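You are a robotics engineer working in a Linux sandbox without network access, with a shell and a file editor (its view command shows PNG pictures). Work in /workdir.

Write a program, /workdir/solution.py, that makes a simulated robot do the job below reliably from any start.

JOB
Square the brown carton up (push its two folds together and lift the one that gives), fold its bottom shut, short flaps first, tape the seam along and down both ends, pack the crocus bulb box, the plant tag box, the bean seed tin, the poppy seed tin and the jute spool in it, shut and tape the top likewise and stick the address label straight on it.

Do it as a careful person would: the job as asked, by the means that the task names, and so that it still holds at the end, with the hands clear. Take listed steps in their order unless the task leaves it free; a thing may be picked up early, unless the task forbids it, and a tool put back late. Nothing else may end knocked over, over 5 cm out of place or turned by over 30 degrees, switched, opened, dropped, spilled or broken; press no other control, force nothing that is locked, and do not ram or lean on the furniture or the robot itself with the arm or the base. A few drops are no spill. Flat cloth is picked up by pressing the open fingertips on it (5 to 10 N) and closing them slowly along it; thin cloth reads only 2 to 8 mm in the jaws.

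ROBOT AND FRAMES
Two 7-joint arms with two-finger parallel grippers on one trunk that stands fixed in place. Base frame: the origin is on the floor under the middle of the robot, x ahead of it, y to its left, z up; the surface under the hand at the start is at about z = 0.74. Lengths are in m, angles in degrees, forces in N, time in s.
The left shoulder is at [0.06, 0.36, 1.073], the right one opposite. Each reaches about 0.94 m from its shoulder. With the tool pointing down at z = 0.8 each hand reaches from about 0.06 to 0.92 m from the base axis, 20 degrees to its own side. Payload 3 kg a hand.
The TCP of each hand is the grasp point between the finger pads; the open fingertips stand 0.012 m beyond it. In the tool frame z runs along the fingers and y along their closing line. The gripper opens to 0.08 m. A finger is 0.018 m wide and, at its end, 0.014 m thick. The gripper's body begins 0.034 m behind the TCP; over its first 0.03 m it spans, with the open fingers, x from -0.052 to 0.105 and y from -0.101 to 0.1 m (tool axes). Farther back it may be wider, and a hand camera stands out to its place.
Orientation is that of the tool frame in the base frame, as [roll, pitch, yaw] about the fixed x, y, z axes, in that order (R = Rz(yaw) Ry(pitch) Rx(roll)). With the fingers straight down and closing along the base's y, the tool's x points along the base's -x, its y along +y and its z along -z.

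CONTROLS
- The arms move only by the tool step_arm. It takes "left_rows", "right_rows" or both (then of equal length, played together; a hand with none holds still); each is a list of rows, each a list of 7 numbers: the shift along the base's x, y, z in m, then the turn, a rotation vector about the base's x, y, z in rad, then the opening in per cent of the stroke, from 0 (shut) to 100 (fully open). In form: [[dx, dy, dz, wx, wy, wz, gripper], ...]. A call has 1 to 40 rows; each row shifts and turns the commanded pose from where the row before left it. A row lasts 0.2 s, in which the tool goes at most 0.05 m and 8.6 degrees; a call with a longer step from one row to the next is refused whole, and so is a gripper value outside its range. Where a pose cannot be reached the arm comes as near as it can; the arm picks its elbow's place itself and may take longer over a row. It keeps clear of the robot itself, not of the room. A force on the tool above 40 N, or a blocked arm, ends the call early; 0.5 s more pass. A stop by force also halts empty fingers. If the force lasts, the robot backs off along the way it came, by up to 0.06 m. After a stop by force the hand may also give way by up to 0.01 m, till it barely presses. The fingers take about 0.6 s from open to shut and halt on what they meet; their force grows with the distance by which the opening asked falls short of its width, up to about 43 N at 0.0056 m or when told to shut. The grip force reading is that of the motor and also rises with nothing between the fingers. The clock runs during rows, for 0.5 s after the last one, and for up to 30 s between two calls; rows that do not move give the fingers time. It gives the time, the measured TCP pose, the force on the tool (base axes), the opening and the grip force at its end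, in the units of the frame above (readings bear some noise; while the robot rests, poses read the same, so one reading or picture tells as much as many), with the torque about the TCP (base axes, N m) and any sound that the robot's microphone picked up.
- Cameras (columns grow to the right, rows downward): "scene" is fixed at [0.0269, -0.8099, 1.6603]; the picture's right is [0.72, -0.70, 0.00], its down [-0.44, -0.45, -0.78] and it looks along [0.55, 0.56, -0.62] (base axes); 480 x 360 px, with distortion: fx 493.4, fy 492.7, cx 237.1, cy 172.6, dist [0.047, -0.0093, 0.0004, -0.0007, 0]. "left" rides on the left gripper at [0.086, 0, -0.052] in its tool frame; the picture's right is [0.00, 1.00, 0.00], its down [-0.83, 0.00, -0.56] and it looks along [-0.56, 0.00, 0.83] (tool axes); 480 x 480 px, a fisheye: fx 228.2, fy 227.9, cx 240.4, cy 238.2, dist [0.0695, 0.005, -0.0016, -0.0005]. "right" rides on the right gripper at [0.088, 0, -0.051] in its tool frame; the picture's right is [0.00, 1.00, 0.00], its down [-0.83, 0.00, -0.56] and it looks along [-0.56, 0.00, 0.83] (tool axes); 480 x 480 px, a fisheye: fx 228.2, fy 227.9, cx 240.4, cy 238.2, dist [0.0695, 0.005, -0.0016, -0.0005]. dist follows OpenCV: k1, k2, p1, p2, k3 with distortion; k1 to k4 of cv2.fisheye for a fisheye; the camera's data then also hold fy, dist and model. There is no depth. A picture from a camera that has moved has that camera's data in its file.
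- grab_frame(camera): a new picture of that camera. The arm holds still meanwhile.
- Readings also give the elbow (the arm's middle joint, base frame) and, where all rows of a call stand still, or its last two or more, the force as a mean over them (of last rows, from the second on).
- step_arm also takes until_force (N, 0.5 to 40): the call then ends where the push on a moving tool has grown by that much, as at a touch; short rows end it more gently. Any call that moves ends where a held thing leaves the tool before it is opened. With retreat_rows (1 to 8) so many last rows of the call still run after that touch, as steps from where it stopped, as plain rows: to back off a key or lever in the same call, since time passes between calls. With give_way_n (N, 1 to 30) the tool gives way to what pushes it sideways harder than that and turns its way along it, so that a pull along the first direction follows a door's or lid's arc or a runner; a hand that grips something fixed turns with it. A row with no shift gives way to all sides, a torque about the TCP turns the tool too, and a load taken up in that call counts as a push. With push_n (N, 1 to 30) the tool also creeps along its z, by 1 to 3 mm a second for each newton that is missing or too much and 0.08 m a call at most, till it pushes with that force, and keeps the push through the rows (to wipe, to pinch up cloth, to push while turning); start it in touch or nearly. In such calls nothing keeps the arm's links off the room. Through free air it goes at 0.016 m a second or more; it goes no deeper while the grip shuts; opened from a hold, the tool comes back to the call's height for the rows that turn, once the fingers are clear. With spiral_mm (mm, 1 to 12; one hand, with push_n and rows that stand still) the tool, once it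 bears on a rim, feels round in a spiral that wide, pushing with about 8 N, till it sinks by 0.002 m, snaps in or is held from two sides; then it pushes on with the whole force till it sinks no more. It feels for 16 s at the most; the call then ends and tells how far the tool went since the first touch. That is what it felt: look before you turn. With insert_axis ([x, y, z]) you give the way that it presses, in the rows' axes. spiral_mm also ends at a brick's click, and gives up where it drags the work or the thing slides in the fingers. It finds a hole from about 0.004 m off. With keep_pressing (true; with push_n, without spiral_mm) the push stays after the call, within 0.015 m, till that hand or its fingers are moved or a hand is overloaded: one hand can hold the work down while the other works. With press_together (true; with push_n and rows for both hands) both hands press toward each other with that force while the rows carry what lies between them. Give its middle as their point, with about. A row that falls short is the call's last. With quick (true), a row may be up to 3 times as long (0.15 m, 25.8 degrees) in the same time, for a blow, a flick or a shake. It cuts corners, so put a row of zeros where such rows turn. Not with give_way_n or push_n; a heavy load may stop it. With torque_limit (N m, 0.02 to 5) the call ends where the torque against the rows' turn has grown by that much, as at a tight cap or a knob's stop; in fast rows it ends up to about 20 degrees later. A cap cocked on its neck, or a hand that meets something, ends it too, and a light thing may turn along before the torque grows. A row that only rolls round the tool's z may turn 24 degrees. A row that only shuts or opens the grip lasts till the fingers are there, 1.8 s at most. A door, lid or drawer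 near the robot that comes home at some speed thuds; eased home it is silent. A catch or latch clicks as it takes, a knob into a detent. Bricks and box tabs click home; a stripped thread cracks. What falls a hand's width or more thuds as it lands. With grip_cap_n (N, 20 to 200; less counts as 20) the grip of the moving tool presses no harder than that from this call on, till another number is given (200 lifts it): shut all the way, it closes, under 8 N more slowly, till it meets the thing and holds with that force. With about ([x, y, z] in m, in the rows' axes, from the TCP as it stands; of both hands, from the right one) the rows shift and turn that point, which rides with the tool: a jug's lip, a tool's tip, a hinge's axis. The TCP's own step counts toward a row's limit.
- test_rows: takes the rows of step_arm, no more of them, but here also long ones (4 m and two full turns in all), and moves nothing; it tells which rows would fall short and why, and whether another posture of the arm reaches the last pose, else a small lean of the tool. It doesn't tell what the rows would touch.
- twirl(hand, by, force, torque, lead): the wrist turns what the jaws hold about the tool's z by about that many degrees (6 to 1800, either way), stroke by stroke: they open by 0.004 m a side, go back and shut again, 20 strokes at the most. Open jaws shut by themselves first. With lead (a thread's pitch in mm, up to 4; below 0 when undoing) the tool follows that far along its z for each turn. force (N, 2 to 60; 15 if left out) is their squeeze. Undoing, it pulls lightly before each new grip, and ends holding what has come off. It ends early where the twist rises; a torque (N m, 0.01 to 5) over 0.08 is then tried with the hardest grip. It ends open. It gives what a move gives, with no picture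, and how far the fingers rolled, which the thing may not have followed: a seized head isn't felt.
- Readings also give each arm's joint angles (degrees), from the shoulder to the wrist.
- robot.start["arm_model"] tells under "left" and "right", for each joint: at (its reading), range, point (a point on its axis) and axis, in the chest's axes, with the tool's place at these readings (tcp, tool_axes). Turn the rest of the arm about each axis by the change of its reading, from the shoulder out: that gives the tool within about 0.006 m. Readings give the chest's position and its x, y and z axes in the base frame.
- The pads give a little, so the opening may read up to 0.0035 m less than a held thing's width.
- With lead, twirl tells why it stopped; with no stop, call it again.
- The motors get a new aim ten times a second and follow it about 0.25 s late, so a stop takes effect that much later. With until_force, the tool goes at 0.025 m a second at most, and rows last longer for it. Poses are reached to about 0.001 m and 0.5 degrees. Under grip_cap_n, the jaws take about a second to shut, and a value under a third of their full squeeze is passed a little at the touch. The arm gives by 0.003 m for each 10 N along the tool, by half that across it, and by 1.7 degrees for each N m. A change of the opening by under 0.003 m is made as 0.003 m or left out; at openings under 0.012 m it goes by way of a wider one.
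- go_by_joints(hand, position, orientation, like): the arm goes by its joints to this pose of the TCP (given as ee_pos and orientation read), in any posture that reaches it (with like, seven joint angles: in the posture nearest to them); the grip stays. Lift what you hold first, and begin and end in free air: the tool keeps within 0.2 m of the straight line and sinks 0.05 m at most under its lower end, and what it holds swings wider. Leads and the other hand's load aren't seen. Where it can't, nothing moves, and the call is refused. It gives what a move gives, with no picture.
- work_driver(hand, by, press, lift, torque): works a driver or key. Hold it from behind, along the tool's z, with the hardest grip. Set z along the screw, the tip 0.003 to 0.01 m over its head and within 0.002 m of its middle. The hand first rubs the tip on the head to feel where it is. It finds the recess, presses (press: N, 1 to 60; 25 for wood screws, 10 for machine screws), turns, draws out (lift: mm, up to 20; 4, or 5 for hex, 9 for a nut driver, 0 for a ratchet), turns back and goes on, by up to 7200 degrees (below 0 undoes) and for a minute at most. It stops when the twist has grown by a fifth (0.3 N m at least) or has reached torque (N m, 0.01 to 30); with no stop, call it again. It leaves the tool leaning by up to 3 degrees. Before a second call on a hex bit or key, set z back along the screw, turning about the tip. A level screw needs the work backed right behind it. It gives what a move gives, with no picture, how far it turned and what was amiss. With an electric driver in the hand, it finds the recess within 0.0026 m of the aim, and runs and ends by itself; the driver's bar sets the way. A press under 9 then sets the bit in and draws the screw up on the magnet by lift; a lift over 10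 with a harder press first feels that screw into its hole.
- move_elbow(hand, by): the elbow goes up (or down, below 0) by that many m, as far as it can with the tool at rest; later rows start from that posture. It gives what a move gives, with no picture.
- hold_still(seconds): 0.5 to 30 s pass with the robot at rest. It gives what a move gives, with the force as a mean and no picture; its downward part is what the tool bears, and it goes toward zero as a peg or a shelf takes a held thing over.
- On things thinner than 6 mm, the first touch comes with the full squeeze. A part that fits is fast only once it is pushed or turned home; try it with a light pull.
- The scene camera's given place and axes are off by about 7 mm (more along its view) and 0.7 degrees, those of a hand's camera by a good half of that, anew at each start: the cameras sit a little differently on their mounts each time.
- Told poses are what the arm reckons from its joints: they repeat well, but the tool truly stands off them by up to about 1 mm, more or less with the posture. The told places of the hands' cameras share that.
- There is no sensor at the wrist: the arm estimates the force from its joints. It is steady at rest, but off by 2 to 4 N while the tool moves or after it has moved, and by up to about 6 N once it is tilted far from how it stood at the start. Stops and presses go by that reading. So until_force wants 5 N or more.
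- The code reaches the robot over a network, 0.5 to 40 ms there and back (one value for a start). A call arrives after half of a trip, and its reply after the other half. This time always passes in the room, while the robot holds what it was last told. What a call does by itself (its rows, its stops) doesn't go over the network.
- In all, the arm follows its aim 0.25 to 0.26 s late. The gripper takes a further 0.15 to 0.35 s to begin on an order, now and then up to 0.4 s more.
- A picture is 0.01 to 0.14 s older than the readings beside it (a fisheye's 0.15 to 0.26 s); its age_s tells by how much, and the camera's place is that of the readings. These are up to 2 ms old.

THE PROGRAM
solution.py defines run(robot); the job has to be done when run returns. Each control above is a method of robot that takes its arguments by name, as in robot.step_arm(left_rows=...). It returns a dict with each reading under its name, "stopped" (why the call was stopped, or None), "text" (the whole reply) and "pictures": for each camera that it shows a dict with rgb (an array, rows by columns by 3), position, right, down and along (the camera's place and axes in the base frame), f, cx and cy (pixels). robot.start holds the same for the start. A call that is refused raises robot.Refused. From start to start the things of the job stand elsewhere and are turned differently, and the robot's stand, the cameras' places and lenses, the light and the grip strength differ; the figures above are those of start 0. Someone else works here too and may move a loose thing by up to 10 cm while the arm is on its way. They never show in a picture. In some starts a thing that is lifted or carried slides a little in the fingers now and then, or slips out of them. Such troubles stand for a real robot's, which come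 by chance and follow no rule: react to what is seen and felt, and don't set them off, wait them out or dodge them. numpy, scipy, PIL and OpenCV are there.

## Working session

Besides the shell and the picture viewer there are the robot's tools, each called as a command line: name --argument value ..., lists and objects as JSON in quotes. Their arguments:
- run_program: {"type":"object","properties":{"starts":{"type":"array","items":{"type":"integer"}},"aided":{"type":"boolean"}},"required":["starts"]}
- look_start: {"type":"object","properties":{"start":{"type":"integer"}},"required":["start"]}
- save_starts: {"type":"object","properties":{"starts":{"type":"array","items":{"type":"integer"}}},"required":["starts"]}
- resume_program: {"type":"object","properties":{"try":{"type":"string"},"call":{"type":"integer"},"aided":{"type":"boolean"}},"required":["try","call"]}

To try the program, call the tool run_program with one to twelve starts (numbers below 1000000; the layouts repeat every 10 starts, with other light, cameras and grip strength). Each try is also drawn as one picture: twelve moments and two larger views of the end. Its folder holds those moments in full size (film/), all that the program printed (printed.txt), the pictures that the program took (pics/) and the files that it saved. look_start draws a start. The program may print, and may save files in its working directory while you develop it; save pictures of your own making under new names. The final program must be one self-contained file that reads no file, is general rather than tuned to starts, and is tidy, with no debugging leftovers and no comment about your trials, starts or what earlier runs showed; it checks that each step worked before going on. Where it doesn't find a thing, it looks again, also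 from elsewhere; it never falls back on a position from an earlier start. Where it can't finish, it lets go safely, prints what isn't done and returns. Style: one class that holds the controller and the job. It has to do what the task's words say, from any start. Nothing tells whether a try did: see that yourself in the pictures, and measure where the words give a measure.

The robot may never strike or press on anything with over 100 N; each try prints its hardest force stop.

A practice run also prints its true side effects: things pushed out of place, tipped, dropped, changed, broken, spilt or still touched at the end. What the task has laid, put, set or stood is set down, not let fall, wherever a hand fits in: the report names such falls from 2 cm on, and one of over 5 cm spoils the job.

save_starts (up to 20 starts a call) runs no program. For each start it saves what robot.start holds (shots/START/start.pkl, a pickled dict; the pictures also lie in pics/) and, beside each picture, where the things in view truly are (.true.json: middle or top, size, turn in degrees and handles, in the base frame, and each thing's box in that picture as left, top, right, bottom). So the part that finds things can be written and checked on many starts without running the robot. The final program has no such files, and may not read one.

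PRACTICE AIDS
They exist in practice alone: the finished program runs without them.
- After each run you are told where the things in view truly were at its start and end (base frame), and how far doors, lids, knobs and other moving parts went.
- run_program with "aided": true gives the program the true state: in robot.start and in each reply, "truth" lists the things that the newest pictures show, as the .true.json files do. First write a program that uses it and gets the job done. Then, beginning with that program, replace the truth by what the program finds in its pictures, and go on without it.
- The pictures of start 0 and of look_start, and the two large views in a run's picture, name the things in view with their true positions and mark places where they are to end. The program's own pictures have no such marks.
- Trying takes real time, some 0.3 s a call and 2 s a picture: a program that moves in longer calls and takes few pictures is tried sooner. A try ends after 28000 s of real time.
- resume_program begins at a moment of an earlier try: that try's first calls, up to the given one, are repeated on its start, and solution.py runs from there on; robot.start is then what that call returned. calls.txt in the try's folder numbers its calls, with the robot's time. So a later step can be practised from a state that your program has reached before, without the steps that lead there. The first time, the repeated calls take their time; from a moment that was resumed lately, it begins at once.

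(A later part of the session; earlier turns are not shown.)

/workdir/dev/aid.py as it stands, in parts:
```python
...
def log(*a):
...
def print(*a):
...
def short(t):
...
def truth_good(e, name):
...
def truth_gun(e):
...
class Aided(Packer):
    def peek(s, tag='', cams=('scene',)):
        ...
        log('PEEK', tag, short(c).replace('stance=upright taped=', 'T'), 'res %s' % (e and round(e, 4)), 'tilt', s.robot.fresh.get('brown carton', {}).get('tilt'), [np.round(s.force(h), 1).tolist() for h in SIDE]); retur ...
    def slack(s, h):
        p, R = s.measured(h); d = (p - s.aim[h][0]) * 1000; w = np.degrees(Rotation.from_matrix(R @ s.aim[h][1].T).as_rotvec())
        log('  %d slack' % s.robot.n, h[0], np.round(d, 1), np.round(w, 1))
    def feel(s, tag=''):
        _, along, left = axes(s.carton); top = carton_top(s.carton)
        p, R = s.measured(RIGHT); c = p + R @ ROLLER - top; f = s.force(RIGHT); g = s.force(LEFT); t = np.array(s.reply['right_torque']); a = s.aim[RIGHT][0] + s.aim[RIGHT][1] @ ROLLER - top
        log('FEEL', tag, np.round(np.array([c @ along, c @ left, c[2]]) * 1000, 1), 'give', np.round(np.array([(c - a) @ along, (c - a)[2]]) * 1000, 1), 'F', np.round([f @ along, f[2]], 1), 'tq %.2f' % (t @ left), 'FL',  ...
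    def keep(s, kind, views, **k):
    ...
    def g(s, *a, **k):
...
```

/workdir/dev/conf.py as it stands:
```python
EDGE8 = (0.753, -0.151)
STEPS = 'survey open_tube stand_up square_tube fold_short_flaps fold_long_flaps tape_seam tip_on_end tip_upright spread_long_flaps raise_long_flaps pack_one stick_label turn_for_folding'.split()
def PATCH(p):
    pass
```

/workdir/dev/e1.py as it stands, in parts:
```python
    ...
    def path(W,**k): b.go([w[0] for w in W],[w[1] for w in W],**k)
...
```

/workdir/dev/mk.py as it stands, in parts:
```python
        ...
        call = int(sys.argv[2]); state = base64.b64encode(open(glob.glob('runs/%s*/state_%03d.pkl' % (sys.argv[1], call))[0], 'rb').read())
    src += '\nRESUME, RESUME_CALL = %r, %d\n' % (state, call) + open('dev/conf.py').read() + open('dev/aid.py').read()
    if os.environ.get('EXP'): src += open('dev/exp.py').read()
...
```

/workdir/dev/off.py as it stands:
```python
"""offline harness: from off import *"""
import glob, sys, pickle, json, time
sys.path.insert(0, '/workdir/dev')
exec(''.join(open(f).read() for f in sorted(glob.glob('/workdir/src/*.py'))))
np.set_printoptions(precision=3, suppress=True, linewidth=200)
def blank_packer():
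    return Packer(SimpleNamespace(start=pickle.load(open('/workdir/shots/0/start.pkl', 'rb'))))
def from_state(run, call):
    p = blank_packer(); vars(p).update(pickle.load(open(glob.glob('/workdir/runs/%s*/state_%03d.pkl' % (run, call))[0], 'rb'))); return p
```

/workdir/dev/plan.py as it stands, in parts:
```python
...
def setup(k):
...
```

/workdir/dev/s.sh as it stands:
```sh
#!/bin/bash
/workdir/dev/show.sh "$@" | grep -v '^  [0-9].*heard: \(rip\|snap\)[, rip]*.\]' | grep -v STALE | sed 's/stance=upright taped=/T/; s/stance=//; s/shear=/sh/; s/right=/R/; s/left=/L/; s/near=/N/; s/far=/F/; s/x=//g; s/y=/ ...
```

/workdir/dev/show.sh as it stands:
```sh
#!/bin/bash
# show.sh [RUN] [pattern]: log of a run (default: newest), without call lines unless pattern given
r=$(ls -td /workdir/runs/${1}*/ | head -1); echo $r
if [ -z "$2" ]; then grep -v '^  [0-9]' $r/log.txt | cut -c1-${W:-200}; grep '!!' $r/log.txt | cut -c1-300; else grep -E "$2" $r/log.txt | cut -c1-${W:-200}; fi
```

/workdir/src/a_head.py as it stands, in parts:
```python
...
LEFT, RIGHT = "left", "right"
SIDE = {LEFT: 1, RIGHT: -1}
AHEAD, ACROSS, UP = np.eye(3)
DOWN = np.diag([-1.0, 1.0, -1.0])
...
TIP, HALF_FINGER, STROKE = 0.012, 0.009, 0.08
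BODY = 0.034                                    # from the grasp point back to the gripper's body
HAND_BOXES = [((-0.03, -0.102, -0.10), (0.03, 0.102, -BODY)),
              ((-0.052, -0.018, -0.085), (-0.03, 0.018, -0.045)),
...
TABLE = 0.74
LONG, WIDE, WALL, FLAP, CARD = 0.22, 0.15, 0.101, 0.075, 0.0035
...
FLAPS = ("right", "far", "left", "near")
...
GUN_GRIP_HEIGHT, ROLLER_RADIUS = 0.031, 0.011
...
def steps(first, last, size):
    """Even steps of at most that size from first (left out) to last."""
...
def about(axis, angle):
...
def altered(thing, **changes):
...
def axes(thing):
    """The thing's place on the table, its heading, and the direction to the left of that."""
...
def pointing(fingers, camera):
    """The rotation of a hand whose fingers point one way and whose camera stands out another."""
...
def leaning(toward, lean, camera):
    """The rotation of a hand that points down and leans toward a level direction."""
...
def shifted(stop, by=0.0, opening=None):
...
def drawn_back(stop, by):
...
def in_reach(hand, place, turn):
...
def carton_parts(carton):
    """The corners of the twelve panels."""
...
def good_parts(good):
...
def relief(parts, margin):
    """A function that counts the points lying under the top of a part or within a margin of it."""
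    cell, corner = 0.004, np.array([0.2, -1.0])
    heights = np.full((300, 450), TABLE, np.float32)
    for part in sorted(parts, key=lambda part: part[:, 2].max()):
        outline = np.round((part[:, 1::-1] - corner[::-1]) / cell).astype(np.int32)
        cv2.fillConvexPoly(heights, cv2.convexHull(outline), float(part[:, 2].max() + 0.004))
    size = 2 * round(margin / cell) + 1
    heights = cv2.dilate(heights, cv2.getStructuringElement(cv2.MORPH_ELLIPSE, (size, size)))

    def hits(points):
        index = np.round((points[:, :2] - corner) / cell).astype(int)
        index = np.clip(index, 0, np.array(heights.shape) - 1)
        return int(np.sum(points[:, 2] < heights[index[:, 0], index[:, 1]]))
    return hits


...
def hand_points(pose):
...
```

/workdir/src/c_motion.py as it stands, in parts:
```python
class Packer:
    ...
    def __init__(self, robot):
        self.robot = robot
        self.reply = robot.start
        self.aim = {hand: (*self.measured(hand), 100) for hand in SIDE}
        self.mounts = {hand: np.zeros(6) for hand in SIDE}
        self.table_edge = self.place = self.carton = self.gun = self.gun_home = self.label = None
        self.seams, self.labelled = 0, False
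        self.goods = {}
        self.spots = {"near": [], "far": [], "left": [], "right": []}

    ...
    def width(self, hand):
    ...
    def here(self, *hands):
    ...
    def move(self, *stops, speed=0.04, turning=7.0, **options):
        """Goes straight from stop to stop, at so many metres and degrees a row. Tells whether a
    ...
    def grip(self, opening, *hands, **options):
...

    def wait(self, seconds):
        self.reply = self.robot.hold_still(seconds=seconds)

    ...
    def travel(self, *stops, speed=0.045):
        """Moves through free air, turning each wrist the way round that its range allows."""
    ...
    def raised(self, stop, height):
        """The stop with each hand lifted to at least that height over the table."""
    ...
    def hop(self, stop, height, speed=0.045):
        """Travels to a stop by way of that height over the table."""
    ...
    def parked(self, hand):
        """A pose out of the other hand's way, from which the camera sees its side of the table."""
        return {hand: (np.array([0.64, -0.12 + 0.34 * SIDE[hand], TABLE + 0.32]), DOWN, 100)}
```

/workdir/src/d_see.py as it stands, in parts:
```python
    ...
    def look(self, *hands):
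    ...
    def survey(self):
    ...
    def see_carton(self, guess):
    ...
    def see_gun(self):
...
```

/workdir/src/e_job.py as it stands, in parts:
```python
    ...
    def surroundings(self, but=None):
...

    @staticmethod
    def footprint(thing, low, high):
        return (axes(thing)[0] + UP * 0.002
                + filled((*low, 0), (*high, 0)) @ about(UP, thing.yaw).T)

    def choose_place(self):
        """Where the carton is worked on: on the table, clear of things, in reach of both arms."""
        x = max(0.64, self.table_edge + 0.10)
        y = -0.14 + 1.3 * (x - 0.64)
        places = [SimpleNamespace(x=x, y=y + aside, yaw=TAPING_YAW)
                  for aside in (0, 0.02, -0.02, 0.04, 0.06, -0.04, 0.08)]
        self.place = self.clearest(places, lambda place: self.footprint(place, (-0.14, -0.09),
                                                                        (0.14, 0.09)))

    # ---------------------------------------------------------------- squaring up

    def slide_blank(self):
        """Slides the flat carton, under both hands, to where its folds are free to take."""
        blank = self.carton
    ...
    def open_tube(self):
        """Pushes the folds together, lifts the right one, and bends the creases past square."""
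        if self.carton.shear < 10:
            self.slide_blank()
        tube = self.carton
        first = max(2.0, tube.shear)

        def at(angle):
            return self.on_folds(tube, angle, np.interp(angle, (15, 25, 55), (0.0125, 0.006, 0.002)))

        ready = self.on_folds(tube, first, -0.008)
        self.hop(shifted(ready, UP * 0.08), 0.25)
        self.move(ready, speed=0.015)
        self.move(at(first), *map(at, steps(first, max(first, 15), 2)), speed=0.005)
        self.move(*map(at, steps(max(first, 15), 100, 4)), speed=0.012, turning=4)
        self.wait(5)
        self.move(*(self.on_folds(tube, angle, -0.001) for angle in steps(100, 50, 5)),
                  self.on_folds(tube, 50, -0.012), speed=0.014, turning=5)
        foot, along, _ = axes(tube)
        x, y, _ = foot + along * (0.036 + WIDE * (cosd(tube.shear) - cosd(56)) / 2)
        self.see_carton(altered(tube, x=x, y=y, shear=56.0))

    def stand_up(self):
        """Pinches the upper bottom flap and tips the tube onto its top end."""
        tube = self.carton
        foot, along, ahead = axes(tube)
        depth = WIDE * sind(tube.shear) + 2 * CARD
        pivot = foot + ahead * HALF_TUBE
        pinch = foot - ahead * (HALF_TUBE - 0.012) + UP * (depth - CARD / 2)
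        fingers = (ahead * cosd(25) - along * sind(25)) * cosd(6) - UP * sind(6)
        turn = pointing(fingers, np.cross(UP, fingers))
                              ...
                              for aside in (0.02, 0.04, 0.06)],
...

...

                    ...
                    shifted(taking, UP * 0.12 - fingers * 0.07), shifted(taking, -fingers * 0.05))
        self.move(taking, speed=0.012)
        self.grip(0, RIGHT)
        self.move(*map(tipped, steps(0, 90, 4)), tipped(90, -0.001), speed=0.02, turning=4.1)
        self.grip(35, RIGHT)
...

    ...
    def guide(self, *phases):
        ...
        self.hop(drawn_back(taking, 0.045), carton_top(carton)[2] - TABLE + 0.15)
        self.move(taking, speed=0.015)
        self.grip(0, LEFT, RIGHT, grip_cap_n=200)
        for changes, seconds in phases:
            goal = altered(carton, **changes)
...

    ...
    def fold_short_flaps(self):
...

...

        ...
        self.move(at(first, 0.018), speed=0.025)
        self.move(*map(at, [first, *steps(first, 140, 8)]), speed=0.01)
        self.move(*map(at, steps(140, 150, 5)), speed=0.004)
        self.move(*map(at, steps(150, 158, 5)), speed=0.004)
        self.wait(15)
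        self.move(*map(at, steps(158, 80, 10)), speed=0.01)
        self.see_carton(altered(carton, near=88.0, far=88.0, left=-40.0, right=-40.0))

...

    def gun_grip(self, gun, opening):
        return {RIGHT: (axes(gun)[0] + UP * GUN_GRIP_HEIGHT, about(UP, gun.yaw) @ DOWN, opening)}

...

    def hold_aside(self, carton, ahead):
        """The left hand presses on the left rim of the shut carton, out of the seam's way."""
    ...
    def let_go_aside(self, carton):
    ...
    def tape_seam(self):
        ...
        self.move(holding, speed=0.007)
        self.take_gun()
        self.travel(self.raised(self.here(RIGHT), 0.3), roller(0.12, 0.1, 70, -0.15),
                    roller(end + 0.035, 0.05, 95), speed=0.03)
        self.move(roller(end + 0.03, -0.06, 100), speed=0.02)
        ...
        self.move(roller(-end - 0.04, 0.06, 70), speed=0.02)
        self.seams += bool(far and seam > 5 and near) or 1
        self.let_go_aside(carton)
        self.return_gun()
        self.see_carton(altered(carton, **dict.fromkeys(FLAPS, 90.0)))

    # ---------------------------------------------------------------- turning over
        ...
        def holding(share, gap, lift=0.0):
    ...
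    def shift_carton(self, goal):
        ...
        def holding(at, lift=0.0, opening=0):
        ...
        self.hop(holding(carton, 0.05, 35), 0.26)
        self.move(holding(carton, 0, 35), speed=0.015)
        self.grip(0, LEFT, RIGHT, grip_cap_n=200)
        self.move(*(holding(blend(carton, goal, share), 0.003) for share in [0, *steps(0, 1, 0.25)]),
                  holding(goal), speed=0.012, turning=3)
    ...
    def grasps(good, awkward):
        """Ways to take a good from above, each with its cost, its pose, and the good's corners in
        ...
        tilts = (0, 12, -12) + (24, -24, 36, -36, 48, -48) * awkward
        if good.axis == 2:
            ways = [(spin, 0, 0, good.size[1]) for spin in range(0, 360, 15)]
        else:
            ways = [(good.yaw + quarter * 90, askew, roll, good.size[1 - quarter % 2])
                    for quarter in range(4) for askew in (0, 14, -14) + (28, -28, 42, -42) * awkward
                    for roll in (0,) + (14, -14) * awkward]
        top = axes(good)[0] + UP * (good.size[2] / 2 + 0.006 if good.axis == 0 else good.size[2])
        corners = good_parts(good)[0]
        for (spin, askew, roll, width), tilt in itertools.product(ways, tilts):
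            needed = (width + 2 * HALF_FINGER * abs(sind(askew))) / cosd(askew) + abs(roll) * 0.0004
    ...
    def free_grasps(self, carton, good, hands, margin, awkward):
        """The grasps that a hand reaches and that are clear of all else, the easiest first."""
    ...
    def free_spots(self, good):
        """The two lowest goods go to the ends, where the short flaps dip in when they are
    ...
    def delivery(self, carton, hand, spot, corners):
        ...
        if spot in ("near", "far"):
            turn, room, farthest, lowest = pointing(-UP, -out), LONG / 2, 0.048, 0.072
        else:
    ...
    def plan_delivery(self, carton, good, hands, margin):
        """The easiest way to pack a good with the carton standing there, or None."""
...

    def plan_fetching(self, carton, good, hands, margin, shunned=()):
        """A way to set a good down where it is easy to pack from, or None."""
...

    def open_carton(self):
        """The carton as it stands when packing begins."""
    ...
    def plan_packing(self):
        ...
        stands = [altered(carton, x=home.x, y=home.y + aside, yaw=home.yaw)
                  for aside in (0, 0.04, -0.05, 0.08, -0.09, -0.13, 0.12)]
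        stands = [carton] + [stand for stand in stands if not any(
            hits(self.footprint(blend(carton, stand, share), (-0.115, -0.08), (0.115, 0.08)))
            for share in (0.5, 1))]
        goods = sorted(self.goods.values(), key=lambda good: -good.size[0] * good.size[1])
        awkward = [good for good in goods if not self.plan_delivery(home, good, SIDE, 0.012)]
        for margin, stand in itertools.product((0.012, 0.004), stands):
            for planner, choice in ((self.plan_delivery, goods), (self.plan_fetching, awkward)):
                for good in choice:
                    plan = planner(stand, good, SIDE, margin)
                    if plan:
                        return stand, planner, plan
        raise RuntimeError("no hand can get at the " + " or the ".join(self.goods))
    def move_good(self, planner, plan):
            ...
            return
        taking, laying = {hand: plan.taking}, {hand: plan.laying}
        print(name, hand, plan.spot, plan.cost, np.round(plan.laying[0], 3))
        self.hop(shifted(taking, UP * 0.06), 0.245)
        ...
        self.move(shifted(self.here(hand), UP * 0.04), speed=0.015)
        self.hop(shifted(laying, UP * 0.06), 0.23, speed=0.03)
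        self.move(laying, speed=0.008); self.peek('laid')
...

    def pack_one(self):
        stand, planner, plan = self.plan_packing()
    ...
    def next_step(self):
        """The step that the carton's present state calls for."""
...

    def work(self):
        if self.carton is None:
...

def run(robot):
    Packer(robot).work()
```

```bash
cd /workdir; python3 - <<'E'
s=open('src/e_job.py').read()
s=s.replace("turn, room, farthest, lowest = pointing(-UP, -out), LONG / 2, 0.048, 0.072","turn, room, farthest, lowest = leaning(-out, 8, -out), LONG / 2, 0.056, 0.072")
open('src/e_job.py','w').write(s)
E
cat > /tmp/t.py <<'E'
import sys; sys.path.insert(0,'/workdir/dev')
from plan import *
for k,n in ((2,'jute spool'),(6,'crocus bulb box'),(0,'poppy seed tin'),(5,'plant tag box'),(4,'jute spool')):
  p=setup(k); g=p.goods[n]; p.goods={n:g}; print(k,g)
  for y in (-0.27,-0.19,-0.14,-0.06,-0.02):
    c=altered(p.open_carton(),y=y); hits = relief(p.surroundings(but=g.name) + carton_parts(c), 0.004)
    out=[]
    for cost,pose,corners in p.grasps(g,True):
        for h in SIDE:
            if all(in_reach(h, pose[0] + UP * lift, pose[1]) for lift in (0, 0.2)):
                P=hand_points(pose); out.append((hits(P), round(float(max(P[:,0]-0.3*(P[:,2]-TABLE))),3), h[0], round(float(cost),1)))
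    print(y,len(out),sorted(out)[:3], len(list(p.free_grasps(c,g,SIDE,0.004,True))), bool(p.plan_fetching(c,g,SIDE,0.004)))
E
python3 /tmp/t.py
```

```text
2 namespace(name='jute spool', x=0.859, y=-0.169, yaw=-98.0, size=(0.044, 0.044, 0.04), axis=2)
-0.27 53 [(21, 0.904, 'r', 1.2), (21, 0.919, 'r', 1.8), (22, 0.925, 'r', 1.8)] 0 False
-0.19 53 [(14, 0.919, 'r', 1.8), (14, 0.925, 'r', 1.8), (31, 0.924, 'r', 1.8)] 0 False
-0.14 53 [(5, 0.919, 'r', 1.8), (14, 0.925, 'r', 1.8), (24, 0.904, 'r', 1.2)] 0 False
-0.06 53 [(5, 0.904, 'r', 1.2), (5, 0.919, 'r', 1.8), (7, 0.9, 'r', 3.2)] 0 False
-0.02 53 [(0, 0.894, 'r', 2.8), (0, 0.9, 'r', 3.2), (1, 0.914, 'r', 2.8)] 2 False
6 namespace(name='crocus bulb box', x=0.869, y=-0.008, yaw=-49.0, size=(0.07, 0.05, 0.04), axis=None)
-0.27 17 [(0, 0.874, 'l', 15.3), (0, 0.874, 'r', 15.3), (0, 0.877, 'r', 13.4)] 6 False
-0.19 17 [(16, 0.897, 'l', 7.8), (24, 0.897, 'l', 8.6), (24, 0.914, 'l', 5.9)] 0 False
-0.14 17 [(89, 0.919, 'l', 12.1), (106, 0.914, 'l', 5.9), (112, 0.906, 'l', 12.2)] 0 False
-0.06 17 [(174, 0.884, 'r', 13.8), (180, 0.911, 'r', 7.3), (187, 0.919, 'l', 12.1)] 0 False
-0.02 17 [(112, 0.911, 'r', 7.3), (120, 0.884, 'r', 13.8), (159, 0.877, 'r', 13.4)] 0 False
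0 namespace(name='poppy seed tin', x=0.894, y=0.074, yaw=-84.0, size=(0.044, 0.044, 0.028), axis=2)
-0.27 9 [(0, 0.896, 'l', 6.2), (0, 0.908, 'l', 6.2), (0, 0.919, 'l', 4.7)] 3 False
-0.19 9 [(0, 0.896, 'l', 6.2), (0, 0.908, 'l', 6.2), (0, 0.919, 'l', 4.7)] 3 False
-0.14 9 [(0, 0.896, 'l', 6.2), (0, 0.908, 'l', 6.2), (0, 0.919, 'l', 4.7)] 3 False
-0.06 9 [(23, 0.923, 'l', 4.3), (24, 0.919, 'l', 4.7), (32, 0.909, 'l', 4.3)] 0 False
-0.02 9 [(55, 0.923, 'l', 4.3), (93, 0.919, 'l', 4.7), (105, 0.938, 'l', 5.9)] 0 False
5 namespace(name='plant tag box', x=0.828, y=-0.049, yaw=-72.0, size=(0.085, 0.036, 0.024), axis=None)
-0.27 80 [(0, 0.857, 'r', 14.6), (0, 0.859, 'r', 13.1), (0, 0.868, 'r', 11.2)] 4 False
-0.19 80 [(30, 0.897, 'l', 10.8), (63, 0.901, 'l', 12.3), (81, 0.896, 'r', 9.0)] 0 False
-0.14 80 [(194, 0.887, 'r', 8.9), (206, 0.917, 'r', 8.1), (211, 0.904, 'r', 7.6)] 0 False
-0.06 80 [(83, 0.911, 'r', 10.1), (89, 0.917, 'r', 8.1), (90, 0.904, 'r', 8.0)] 0 False
-0.02 80 [(57, 0.904, 'r', 8.0), (62, 0.888, 'r', 9.3), (70, 0.917, 'r', 8.1)] 0 False
4 namespace(name='jute spool', x=0.936, y=-0.211, yaw=-64.0, size=(0.044, 0.044, 0.04), axis=2)
-0.27 7 [(95, 0.947, 'r', 6.2), (119, 0.947, 'r', 5.8), (146, 0.934, 'r', 6.2)] 0 False
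-0.19 7 [(73, 0.947, 'r', 6.2), (97, 0.947, 'r', 5.8), (99, 0.934, 'r', 6.2)] 0 False
-0.14 7 [(76, 0.947, 'r', 6.2), (77, 0.934, 'r', 6.2), (93, 0.947, 'r', 6.2)] 0 False
-0.06 7 [(31, 0.934, 'r', 6.2), (35, 0.947, 'r', 6.2), (55, 0.934, 'r', 5.8)] 0 False
-0.02 7 [(14, 0.947, 'r', 6.2), (22, 0.934, 'r', 6.2), (38, 0.947, 'r', 5.8)] 0 False
```

```bash
cd /workdir; python3 - <<'E'
s=open('src/a_head.py').read()
s=s.replace("np.full((300, 450), TABLE, np.float32)","np.full((300, 450), TABLE - 0.0001, np.float32)")
open('src/a_head.py','w').write(s)
s=open('src/e_job.py').read()
s=s.replace("for aside in (0, 0.04, -0.05, 0.08, -0.09, -0.13, 0.12)]","for aside in (0, 0.04, -0.05, 0.09, -0.1, 0.14, -0.15, 0.2)]")
s=s.replace("for share in (0.5, 1))]","for share in (0.4, 0.7, 1))]")
open('src/e_job.py','w').write(s)
E
cd dev; python3 plan.py
```

```text
0 (0.64,-0.14) croc:l>left plan:l>near bean:l>right jute:l>left popp:l(5)~(0.64,0.19) popp:l>far 0s
1 (0.64,-0.14) croc:l>left plan:l>near bean:l>right jute:l>left [y-0.29] popp:r(5)~(0.64,0.19) popp:r>far 1s
2 (0.64,-0.14) croc:r>left plan:l>near bean:l>right popp:l>far [y0.00] jute:r(3)~(0.64,-0.37) jute:r>left 1s
3 (0.64,-0.14) croc:l>left plan:l>near bean:l>right popp:l>far [y0.06] jute:r(4)~(0.64,-0.37) jute:r>left 1s
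4 (0.64,-0.14) plan:l>near bean:l>left popp:l>far croc:l(14)~(0.64,0.19) croc:l>right FAIL no hand can get at the jute spool 1s
5 (0.64,-0.16) croc:l>left bean:l>right popp:l>near jute:l>left [y-0.31] plan:r(11)~(0.64,0.19) plan:r>far 1s
6 (0.64,-0.14) plan:l>near bean:l>left popp:l>far [y-0.24] croc:l(8)~(0.64,0.19) croc:r>right [y0.00] jute:r>right 1s
7 (0.64,-0.14) croc:l>left plan:l>near bean:l>right popp:l>far [y0.06] jute:r(4)~(0.64,-0.37) jute:r>left 1s
8 (0.66,-0.12) croc:l>left plan:l>near popp:l>far bean:l(5)~(0.68,0.19) bean:l>right [y-0.17] jute:r>left 1s
9 (0.64,-0.14) plan:l>near bean:l>left popp:l>far jute:l>right croc:l(4)~(0.64,0.19) croc:l>left 0s
```

```bash
cd /workdir; python3 - <<'E'
s=open('src/e_job.py').read()
s=s.replace('''        if good.axis == 2:
            ways = [(spin, 0, 0, good.size[1]) for spin in range(0, 360, 15)]
        else:
            ways = [(good.yaw + quarter * 90, askew, roll, good.size[1 - quarter % 2])
                    for quarter in range(4) for askew in (0, 14, -14) + (28, -28, 42, -42) * awkward
                    for roll in (0,) + (14, -14) * awkward]
''','''        rolls = (0,) + (10, -10, 20, -20) * awkward
        if good.axis == 2:
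            ways = [(spin, 0, good.size[1]) for spin in range(0, 360, 12)]
        else:
            ways = [(good.yaw + quarter * 90, askew, good.size[1 - quarter % 2])
                    for quarter in range(4) for askew in (0, 14, -14) + (28, -28, 42, -42) * awkward]
''').replace("for (spin, askew, roll, width), tilt in itertools.product(ways, tilts):","for (spin, askew, width), tilt, roll in itertools.product(ways, tilts, rolls):")
open('src/e_job.py','w').write(s)
E
cat > /tmp/t.py <<'E'
import sys; sys.path.insert(0,'/workdir/dev')
from plan import *
for k,n in ((4,'jute spool'),):
  p=setup(k); g=p.goods[n]; p.goods={n:g}; print(k,g,p.label)
  for y in (0.06,):
    c=altered(p.open_carton(),y=y); hits = relief(p.surroundings(but=g.name) + carton_parts(c), 0.004)
    out=[]
    for cost,pose,corners in p.grasps(g,True):
        for h in SIDE:
            if all(in_reach(h, pose[0] + UP * lift, pose[1]) for lift in (0, 0.2)):
                P=hand_points(pose); out.append((hits(P), round(float(max(P[:,0]-0.3*(P[:,2]-TABLE))),3), h[0], round(float(cost),1), pose[1][:,2].round(2).tolist(), pose[1][:,1].round(2).tolist()))
    for o in sorted(out)[:8]: print(o)
E
python3 /tmp/t.py; cd dev; python3 plan.py
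```

```text
4 namespace(name='jute spool', x=0.936, y=-0.211, yaw=-64.0, size=(0.044, 0.044, 0.04), axis=2) namespace(x=0.919, y=-0.362, yaw=-3.0)
(2, 0.948, 'r', 11.2, [0.77, -0.13, -0.63], [-0.35, -0.91, -0.23])
(4, 0.94, 'r', 11.2, [0.75, -0.19, -0.63], [-0.05, -0.97, 0.23])
(4, 0.943, 'r', 8.7, [0.73, -0.17, -0.66], [-0.13, -0.98, 0.12])
(4, 0.95, 'r', 9.7, [0.65, -0.05, -0.76], [-0.39, -0.88, -0.28])
(5, 0.95, 'r', 9.3, [0.65, -0.05, -0.76], [0.39, 0.88, 0.28])
(6, 0.944, 'r', 6.2, [0.73, -0.15, -0.67], [-0.21, -0.98, 0.0])
(6, 0.946, 'r', 8.7, [0.74, -0.14, -0.66], [-0.28, -0.95, -0.12])
(7, 0.95, 'r', 9.3, [0.65, 0.05, -0.76], [-0.39, 0.88, -0.28])
0 (0.64,-0.14) croc:l>left plan:l>near bean:l>right jute:l>left popp:l(5)~(0.64,0.19) popp:l>far 0s
1 (0.64,-0.14) croc:l>left plan:l>near bean:l>right jute:l>left [y-0.29] popp:r(5)~(0.64,0.19) popp:r>far 1s
2 (0.64,-0.14) croc:r>left plan:l>near bean:l>right popp:l>far [y-0.05] jute:r(7)~(0.64,0.23) jute:l>left 2s
3 (0.64,-0.14) croc:l>left plan:l>near bean:l>right popp:l>far [y-0.05] jute:r(8)~(0.64,0.23) jute:l>left 1s
4 (0.64,-0.14) plan:l>near bean:l>left popp:l>far croc:l(13)~(0.64,0.19) croc:l>right FAIL no hand can get at the jute spool 3s
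5 (0.64,-0.16) croc:l>left bean:l>right popp:l>near jute:l>left [y-0.31] plan:r(9)~(0.64,0.19) plan:r>far 1s
6 (0.64,-0.14) plan:l>near bean:l>left popp:l>far [y-0.05] jute:r(4)~(0.59,0.27) jute:l>right [y-0.24] croc:r(12)~(0.64,0.19) croc:r>left 2s
7 (0.64,-0.14) croc:l>left plan:l>near bean:l>right popp:l>far [y-0.10] jute:r(6)~(0.59,0.19) jute:l>left 1s
8 (0.66,-0.12) croc:l>left plan:l>near popp:l>far bean:l(5)~(0.68,0.19) bean:l>right [y-0.17] jute:l(3)~(0.68,0.19) jute:r>left 2s
9 (0.64,-0.14) plan:l>near bean:l>left popp:l>far jute:l>right croc:l(4)~(0.64,0.19) croc:l>left 0s
```

```bash
cd /workdir; python3 - <<'E'
s=open('src/a_head.py').read()
s=s.replace('''HAND_BOXES = [((-0.03, -0.102, -0.10), (0.03, 0.102, -BODY)),''','''HAND_BOXES = [((-0.021, -0.1, -0.05), (0.021, 0.1, -BODY)),
              ((-0.03, -0.102, -0.10), (0.03, 0.102, -0.055)),''')
open('src/a_head.py','w').write(s)
s=open('src/e_job.py').read()
a=s.index('    def plan_fetching'); b=s.index('    def open_carton')
s=s[:a]+'''    def plan_fetching(self, carton, good, hands, margin):
        """A way to set a good down nearby, where it is easy to pack from, or None."""
        others = self.surroundings(but=good.name) + carton_parts(carton)
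        hits, crowds = relief(others, 0.012), relief(others + carton_parts(self.open_carton()), 0.04)
        rests = [altered(good, x=x, y=y, yaw=good.yaw + spin) for spin in (0, 30, -30)
                 for x in np.arange(self.table_edge + 0.07, 0.79, 0.04) for y in np.arange(-0.41, 0.36, 0.04)]
        rests = sorted((rest for rest in rests if not crowds(good_parts(rest)[0])),
                       key=lambda rest: np.hypot(rest.x - good.x, rest.y - good.y))
        for plan in itertools.islice(self.free_grasps(carton, good, hands, margin, True), 4):
            place, turn, opening = plan.taking
            for rest in rests:
                spin = about(UP, rest.yaw - good.yaw)
                laying = (axes(rest)[0] + spin @ (place - axes(good)[0]), spin @ turn, opening)
                if (all(in_reach(plan.hand, laying[0] + UP * lift, laying[1]) for lift in (0, 0.2))
                        and not hits(hand_points(laying))):
                    after = self.plan_delivery(self.open_carton(), rest, SIDE, 0.02)
                    if after and after.cost < 1:
                        return altered(plan, laying=(*laying[:2], 0), rest=rest)
        return None

'''+s[b:]
s=s.replace('''        for margin, stand in itertools.product((0.012, 0.004), stands):
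''','''        for (margin, dearest), stand in itertools.product(((0.012, 6.5), (0.012, 30), (0.004, 30), (0, 30)), stands):
''').replace('''                    if plan:
                        return stand, planner''','''                    if plan and plan.cost < dearest:
                        return stand, planner''').replace("self.hop(shifted(laying, UP * 0.06), 0.23, speed=0.03)","self.hop(shifted(laying, UP * 0.06), 0.24, speed=0.03)")
open('src/e_job.py','w').write(s)
E
cd dev; python3 plan.py
```

```text
0 (0.64,-0.14) croc:l>left plan:l>near bean:l>right jute:l>left popp:l(5)~(0.79,0.11) popp:l>far 0s
1 (0.64,-0.14) croc:l>left plan:l>near bean:l>right jute:l>left [y-0.29] popp:r(5)~(0.79,0.07) [y-0.14] popp:l>far 2s
2 (0.64,-0.14) croc:r>left plan:l>near bean:l>right popp:l>far [y0.00] jute:r(3)~(0.62,-0.37) jute:r>left 2s
3 (0.64,-0.14) croc:l>left plan:l>near bean:l>right popp:l>far [y-0.05] jute:r(5)~(0.62,-0.37) jute:r>left 1s
4 (0.64,-0.14) plan:l>near bean:l>left popp:l>far [y-0.19] croc:l>right [y0.06] jute:r(11)~(0.67,-0.41) jute:r>right 9s
5 (0.64,-0.16) croc:l>left bean:l>right popp:l>near jute:l>left [y-0.26] plan:r(15)~(0.67,0.11) plan:r>far 3s
6 (0.64,-0.14) plan:l>near bean:l>left popp:l>far [y-0.05] jute:r(4)~(0.62,-0.37) jute:r>right [y-0.24] croc:r(12)~(0.79,0.11) [y-0.14] croc:l>left 4s
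7 (0.64,-0.14) croc:l>left plan:l>near bean:l>right popp:l>far [y-0.10] jute:r(6)~(0.62,-0.37) jute:r>left 1s
8 (0.66,-0.12) croc:l>left plan:l>near popp:l>far bean:l(5)~(0.79,0.15) bean:l>right [y-0.17] jute:r>left 2s
9 (0.64,-0.14) plan:l>near bean:l>left popp:l>far jute:l>right croc:l(4)~(0.79,0.23) croc:l>left 0s
```

```bash
cd /workdir; sed -i 's/np.arange(self.table_edge + 0.07, 0.79, 0.04)/np.arange(self.table_edge + 0.07, 0.75, 0.04)/' src/e_job.py
sed -i "s/print(name, hand, plan.spot, plan.cost, np.round(plan.laying\[0\], 3))/print(name[:4], hand, plan.spot, round(plan.cost))/" src/e_job.py
python3 dev/mk.py 066 151
```

```text
(no output)
```

resume_program --try "066_start6" --call 151 --aided true

```text
start 6: the program ran to its end; ended at 494 s after 62 calls; force stops 0; side effects: none; picture: runs/067_start6/film.png
truly, at the start (base frame, m): brown carton middle [0.626, -0.173, 0.742], turned -84.0 degrees; crocus bulb box middle [0.869, -0.008, 0.76], turned -49.0 degrees; brown carton inside top [0.582, -0.178, 0.818], turned -84.0 degrees; plant tag box middle [0.745, 0.189, 0.752], turned 18.0 degrees; bean seed tin middle [0.597, 0.163, 0.756], turned 68.0 degrees; poppy seed tin middle [0.841, 0.138, 0.754], turned 164.0 degrees; jute spool middle [0.836, -0.171, 0.76], turned 46.0 degrees; address label middle [0.922, -0.396, 0.815], turned -90.0 degrees; brown carton back bottom flap middle [0.554, -0.332, 0.751], turned to 0.0 degrees (shut 90.0, open 0.0); brown carton front bottom flap middle [0.538, -0.183, 0.742], turned to 0.0 degrees (shut 90.0, open 0.0); brown carton left bottom flap middle [0.538, -0.147, 0.748], turned to 0.0 degrees (shut 90.0, open 0.0); brown carton back wall middle [0.642, -0.322,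 0.751], turned to 178.0 degrees (shut 90.0, open 0.0); brown carton left top flap middle [0.707, -0.129, 0.748], turned to 0.0 degrees (shut 90.0, open 0.0); brown carton left wall middle [0.622, -0.138, 0.748], turned to 2.0 degrees (shut 90.0, open 0.0); brown carton right wall middle [0.646, -0.357, 0.744], turned to 2.0 degrees (shut 90.0, open 0.0); brown carton front top flap middle [0.714, -0.163, 0.742], turned to 0.0 degrees (shut 90.0, open 0.0)
truly, at the end (base frame, m): brown carton middle [0.62, -0.12, 0.792], turned 162.0 degrees; crocus bulb box middle [0.869, -0.008, 0.76], turned -49.0 degrees; brown carton inside top [0.644, -0.047, 0.748], turned 162.0 degrees; plant tag box middle [0.584, -0.029, 0.759], turned 161.0 degrees; bean seed tin middle [0.653, -0.004, 0.76], turned -42.0 degrees; poppy seed tin middle [0.693, -0.063, 0.761], turned 144.0 degrees; jute spool middle [0.742, -0.402, 0.76], turned 48.0 degrees; address label middle [0.922, -0.396, 0.815], turned -90.0 degrees; green tape gun middle [0.732, -0.614, 0.769], turned -8.0 degrees; label feeder middle [0.948, -0.396, 0.777], turned -90.0 degrees; brown carton back top flap middle [0.673, 0.06, 0.859], turned to -65.5 degrees (shut 90.0, open 0.0); brown carton front top flap middle [0.609, -0.153, 0.859], turned to -65.7 degrees (shut 90.0, open 0.0); brown carton right top flap middle [0.536, -0.012, 0.877], turned to 0.9 degrees (shut 90.0, open 0.0); brown carton back wall middle [0.663, 0.027, 0.792], turned to 92.1 degrees (shut 90.0, open 0.0); brown carton left top flap middle [0.748, -0.081, 0.877], turned to -0.0 degrees (shut 90.0, open 0.0); brown carton left wall middle [0.748, -0.081, 0.792], turned to 87.9 degrees (shut 90.0, open 0.0)
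truly, parts that move: brown carton back bottom flap turns from 90 (shut) to 0 (open) degrees: 0 at the start, 0 to 90.4 on the way, 90.2 at the end; brown carton front bottom flap turns from 90 (shut) to 0 (open) degrees: 0 at the start, 0 to 90.3 on the way, 90.2 at the end; brown carton left bottom flap turns from 90 (shut) to 0 (open) degrees: 0 at the start, 0 to 93.7 on the way, 89.9 at the end; brown carton back wall turns from 90 (shut) to 0 (open) degrees: 178 at the start, 92.1 to 178 on the way, 92.1 at the end; brown carton left top flap turns from 90 (shut) to 0 (open) degrees: 0 at the start, 0 to 0 on the way, -0 at the end; brown carton left wall turns from 90 (shut) to 0 (open) degrees: 2 at the start, 2 to 87.9 on the way, 87.9 at the end; brown carton right wall turns from 90 (shut) to 0 (open) degrees: 2 at the start, 2 to 87.9 on the way, 87.9 at the end; brown carton front top flap turns from 90 (shut) to 0 (open) degrees: 0 at the start, -72.4 to 11 on the way, -65.7 at the end
plan left near 0
bean left left 0
popp left far 1
jute right None 4
```

```bash
cd /workdir; dev/s.sh
```

```text
/workdir/runs/067_start6/
STEP pack_one call 151
SEE plant tag box 0.7450 0.1890 18.0 was 0.7450 0.1890 18.0
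PRINT plan left near 0
   laid [[-1.5, 1.0, 9.3], [-1.1, 1.1, 1.2]]
SEE 0.6381 -0.1387 -17.5 sh92.1 TTrue R-65.8 F0.0 L-65.6 N0.7 res 0.0009  off 0.0 -0.1 -0.0
STEP pack_one call 165
SEE bean seed tin 0.5970 0.1630 68.0 was 0.5970 0.1630 68.0
PRINT bean left left 0
   laid [[-1.1, -1.8, -1.9], [-0.9, 0.7, 1.1]]
SEE 0.6381 -0.1387 -17.5 sh92.1 TTrue R-65.8 F0.0 L-65.5 N0.7 res 0.0009  off 0.0 0.0 0.0
STEP pack_one call 179
SEE poppy seed tin 0.8410 0.1380 164.0 was 0.8410 0.1380 164.0
PRINT popp left far 1
   laid [[1.1, -2.1, 6.2], [-0.4, 2.0, 0.0]]
SEE 0.6381 -0.1386 -17.5 sh92.1 TTrue R-65.8 F0.0 L-65.6 N0.7 res 0.0011  off -0.0 0.1 0.0
STEP pack_one call 193
SEE 0.6414 -0.0465 -18.1 sh92.1 TTrue R-65.7 F-0.0 L-65.5 N0.9 res 0.0008  off 1.4 3.5 -2.1
STEP pack_one call 203
SEE jute spool 0.8360 -0.1710 46.0 was 0.8360 -0.1710 46.0
PRINT jute right None 4
EXC   File "solution.py", line 371, in hop
    self.travel(self.raised(self.here(*stop), height), self.raised(stop, height), stop,
    ~~~~~~~~~~~^^^^^^^^^^^^^^^^^^^^^^^^^^^^^^^^^^^^^^^^^^^^^^^^^^^^^^^^^^^^^^^^^^^^^^^^
                speed=speed)
                ^^^^^^^^^^^^
  File "solution.py", line 352, in travel
    self.move(*path, path[-1], speed=speed, turning=8.3)
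    ~~~~~~~~~^^^^^^^^^^^^^^^^^^^^^^^^^^^^^^^^^^^^^^^^^^^
  File "solution.py", line 315, in move
    raise RuntimeError(f"a move ended early ({stopped or 'out of reach'})")
RuntimeError: a move ended early (stopped in row 20 (right hand): the held thing left the tool; the commanded pose is now the measured one)

END 213
  210 move_good:922 t494 r [744,-412,858] F[0,2,1] w30.6 j[-13,37,7,99,16,40,-45] !! ['heard: thud', 'stopped in row 20 (right hand): the held thing left the tool; the co
```

```bash
cd /workdir; dev/show.sh 065 '^  (2[0-3]|3[0-9]|6[2-6]) ' | sed 's/ j\[[^]]*\]//g' | cut -c1-130; dev/show.sh 067 '^  (19[4-8]|20[5-9]|210) ' | grep -v slack| sed 's/ j\[[^]]*\]//g' | cut -c1-130
```

```text
/workdir/runs/065_start6/
  20 stand_up:523 t44 r [529,-334,873] F[-1,2,1] w48.1 
  21 stand_up:524 t46 r [529,-334,873] F[0,1,0] w3.2 
  22 stand_up:525 t51 r [706,-153,980] F[0,0,3] w3.2 
  23 stand_up:526 t53 r [705,-153,977] F[0,1,0] w28.3 
  30 guide:551 t65 l [698,-115,979] F[0,0,0] w36.6 | r [581,-215,979] F[0,2,1] w36.1 
  31 guide:552 t66 l [699,-115,979] F[0,-1,-1] w3.2 | r [581,-215,979] F[0,2,1] w3.2 
  32 guide:557 t67 l [697,-115,979] F[0,-1,0] w3.2 | r [581,-215,979] F[-1,2,1] w3.2 
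  33 guide:557 t71 l [673,-27,982] F[0,-1,1] w3.2 | r [605,-304,982] F[-3,3,0] w3.2 
  34 guide:560 t96  
  35 guide:557 t99 l [702,-75,981] F[0,0,1] w3.2 | r [576,-256,982] F[-1,0,0] w3.2 
  36 guide:557 t102 l [624,-31,981] F[0,0,-1] w3.2 | r [657,-250,981] F[-2,1,0] w3.2 
  37 guide:557 t107 l [658,12,947] F[-1,2,5] w3.2 | r [623,-294,947] F[0,1,5] w3.2 
  38 guide:560 t112  
  39 guide:557 t114 l [646,-3,969] F[0,0,4] w3.2 | r [635,-278,969] F[-1,2,4] w3.2 
  62 guide:550 t166 l [657,16,1007] F[0,1,1] w36.3 | r [618,-297,1005] F[0,2,1] w35.9 
  63 guide:551 t167 l [641,-4,970] F[0,1,2] w36.3 | r [633,-276,968] F[0,2,0] w35.9 
  64 guide:552 t168 l [642,-4,970] F[0,1,1] w3.2 | r [634,-277,968] F[0,1,0] w3.2 
  65 guide:557 t171 l [615,-40,980] F[0,-1,-1] w3.2 | r [660,-242,978] F[-2,0,0] w3.2 
  66 guide:560 t181  
/workdir/runs/067_start6/
  194 shift_carton:784 t465 l [548,-53,952] F[-2,0,2] w46.5 | r [728,-225,952] F[-1,1,0] w27.6 
  195 shift_carton:785 t467 l [548,-53,902] F[-3,1,-1] w29.7 | r [728,-224,903] F[-1,1,2] w27.6 
  196 shift_carton:786 t468 l [548,-53,902] F[-3,0,-1] w3.2 | r [728,-224,903] F[-1,1,2] w3.2 
  197 shift_carton:787 t471 l [549,33,902] F[-1,0,-1] w3.2 | r [733,-134,902] F[-1,1,2] w3.2 
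  198 shift_carton:789 t472 l [549,33,902] F[0,-1,-1] w28.3 | r [732,-134,902] F[-1,1,2] w28.3 
  206 move_good:915 t485 r [834,-172,839] F[0,1,0] w72.0 
  207 move_good:916 t486 r [835,-173,780] F[1,1,3] w72.0 
  208 move_good:917 t488 r [834,-173,779] F[1,1,2] w44.9 
  209 move_good:921 t490 r [835,-173,819] F[0,2,0] w44.9 
  210 move_good:922 t494 r [744,-412,858] F[0,2,1] w30.6 !! ['heard: thud', 'stopped in row 20 (right hand): the held thing left t
```

```bash
cd /workdir; python3 - <<'E'
s=open('src/c_motion.py').read()
s=s.replace('''    def wait(self''','''    def approach(self, stop):
        """Goes slowly to a stop that has to be reached without touching anything."""
        if self.move(stop, speed=0.005, until_force=14):
            raise RuntimeError("a hand met something on its way")

    def take(self, what, narrowest, widest, *hands, force=200):
        """Shuts the fingers, and makes sure that a thing of the right width is between them."""
        self.grip(0, *hands, grip_cap_n=force)
        if not all(narrowest < self.width(hand) < widest for hand in hands):
            raise RuntimeError(f"the {what} is not in the fingers")

    def wait(self''')
s=s.replace("        self.seams, self.labelled = 0, False\n","        self.seams, self.labelled = 0, False\n        self.loads = {}                             # for a hand that holds a thing, where to put it back\n")
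s+='''
    def put_down(self, hand, pose):
        """Sets what the hand holds down in that pose, lets go, and rises."""
        laying = {hand: (*pose[:2], 0)}
        self.move(shifted(self.here(hand), UP * 0.03), speed=0.012)
        self.hop(shifted(laying, UP * 0.04), 0.24, speed=0.03)
        self.move(laying, speed=0.005, until_force=14)
        self.grip(min(100, (self.width(hand) + 0.012) / STROKE * 100), hand)
        del self.loads[hand]
        self.move(self.raised(self.here(hand), 0.24), speed=0.025)

    def withdraw(self, hand):
        """After a mishap: puts back what the hand holds, or lets go and backs away."""
        if hand in self.loads:
            self.move(self.here(hand), self.here(hand), self.here(hand))
            if self.width(hand) > 0.012:
                self.put_down(hand, self.loads[hand])
            self.loads.pop(hand, None)
        self.grip(max(self.aim[hand][2], 30), hand)
        self.move(drawn_back(self.here(hand), 0.04), speed=0.012)
        self.move(self.raised(self.here(hand), 0.3), speed=0.025)

'''
s=s.replace("DOWN, 100)}\n\n\n    def put_down","DOWN, 100)}\n\n    def put_down")
open('src/c_motion.py','w').write(s)

s=open('src/e_job.py').read()
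s=s.replace('''        self.move(ready, speed=0.015)''','''        self.approach(ready)''')
s=s.replace('''        self.move(taking, speed=0.012)
        self.grip(0, RIGHT)
''','''        self.approach(taking)
        self.take("bottom flap", 0.0015, 0.006, RIGHT)
''')
s=s.replace('''        self.move(taking, speed=0.015)
        self.grip(0, LEFT, RIGHT, grip_cap_n=200)
''','''        self.approach(taking)
        self.take("long flap", 0.0015, 0.006, LEFT, RIGHT)
''')
s=s.replace('''        self.move(holding(carton, 0, 35), speed=0.015)
        self.grip(0, LEFT, RIGHT, grip_cap_n=200)
''','''        self.approach(holding(carton, 0, 35))
        self.take("short flap", 0.0015, 0.006, LEFT, RIGHT)
''')
s=s.replace('''        self.move(*map(at, [first, *steps(first, 140, 8)]), speed=0.01)
        self.move(*map(at, steps(140, 150, 5)), speed=0.004)
        self.move(*map(at, steps(150, 158, 5)), speed=0.004)
        self.wait(15)
        self.move(*map(at, steps(158, 80, 10)), speed=0.01)
''','''        self.move(*map(at, [first, *steps(first, 120, 8)]), speed=0.01)
        self.move(*map(at, steps(120, 158, 5)), speed=0.004, until_force=16); self.peek('laid')
        self.wait(15)
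        self.move(*map(at, steps(150, 80, 10)), speed=0.01)
''')
a=s.index('    def gun_grip'); b=s.index('    def hold_aside')
s=s[:a]+'''    @staticmethod
    def gun_grip(gun, opening):
        return axes(gun)[0] + UP * GUN_GRIP_HEIGHT, about(UP, gun.yaw) @ DOWN, opening

    def take_gun(self):
        self.hop(self.raised({RIGHT: self.gun_grip(self.gun, 100)}, 0.23), 0.25)
        self.see_gun()
        taking = {RIGHT: self.gun_grip(self.gun, 70)}
        self.travel(shifted(taking, UP * 0.05))
        self.approach(taking)
        self.take("tape gun's handle", 0.018, 0.027, RIGHT)
        self.loads[RIGHT] = self.gun_grip(self.gun_home, 0)

    def return_gun(self):
        self.put_down(RIGHT, self.loads[RIGHT])
        self.gun = self.gun_home

'''+s[b:]
s=s.replace('''        self.take_gun()
        self.travel(self.raised(self.here(RIGHT), 0.3), roller''','''        self.take_gun()
        self.move(shifted(self.here(RIGHT), UP * 0.04), speed=0.012)
        self.travel(self.raised(self.here(RIGHT), 0.3), roller''')
s=s.replace('''        self.seams += bool(far and seam > 5 and near) or 1
        self.let_go_aside(carton)
        self.return_gun()
        self.see_carton(altered(carton, **dict.fromkeys(FLAPS, 90.0)))
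''','''        self.carton = altered(carton, **dict.fromkeys(FLAPS, 90.0))
        self.seams += bool(far and seam > 5 and near) or 1
        self.let_go_aside(carton)
        self.move(self.raised(self.here(RIGHT), 0.36), speed=0.02)
        self.return_gun()
        self.see_carton(self.carton)
''')
a=s.index("        taking, laying = {hand: plan.taking}"); b=s.index("    def pack_one")
s=s[:a]+'''        print(name[:4], hand, plan.spot, round(plan.cost))
        self.hop(shifted({hand: plan.taking}, UP * 0.05), 0.245)
        self.approach({hand: plan.taking})
        self.take(name, 0.018, 0.078, hand, force=20)
        self.loads[hand] = plan.taking
        self.put_down(hand, plan.laying)
        if plan.spot:
            self.spots[plan.spot].append(self.goods.pop(name))
        else:
            self.goods[name] = plan.rest

'''+s[b:]
a=s.index("    def work(self)"); b=s.index("def run(robot)")
s=s[:a]+'''    def recover(self):
        for hand in (RIGHT, LEFT):
            self.withdraw(hand)
        self.see_carton(self.carton)
        self.see_all()

    def work(self):
        if self.carton is None:
            self.survey()
        mishaps = 0
        for _ in range(60):
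            if self.labelled or mishaps > 3:
                break
            try:
                self.next_step()()
            except RuntimeError as mishap:
                mishaps += 1
                print(mishap); self.mishap()
                self.recover()


'''+s[b:]
open('src/e_job.py','w').write(s)

s=open('dev/aid.py').read()
s=s.replace("    def slack(s, h):","""    def mishap(s):
        log('MISHAP', [(x.name, x.lineno) for x in traceback.extract_tb(sys.exc_info()[2])][2:-1])
        for c in ('scene', 'left', 'right'): s.robot.grab_frame(camera=c)
    def see_all(s):
        s.robot.fresh = {}; F = {}
        s.travel({RIGHT: (np.array([0.66, -0.5, 1.02]), DOWN, 100), **s.parked(LEFT)}); v = s.look(*SIDE); s.robot.grab_frame(camera='scene')
        F = s.robot.fresh; s.keep('again', v, carton=s.carton)
        if 'green tape gun' in F: s.gun = truth_gun(F['green tape gun']); log('  gun', short(s.gun), 'tilt', F['green tape gun']['tilt'], F['green tape gun']['centre'])
        for n in list(s.goods):
            if n in F:
                s.goods[n] = g = truth_good(F[n], n); log('  good', short(g))
                foot, along, left = axes(s.carton); d = axes(g)[0] - foot
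                if abs(d @ along) < 0.11 and abs(d @ left) < 0.075: s.spots[(s.free_spots(g) + ['left'])[0]].append(s.goods.pop(n))
    def slack(s, h):""")
s=s.replace("log('FEEL'","log('  0 FEEL'")
open('dev/aid.py','w').write(s)
E
python3 dev/mk.py 067 203
```

```text
(no output)
```

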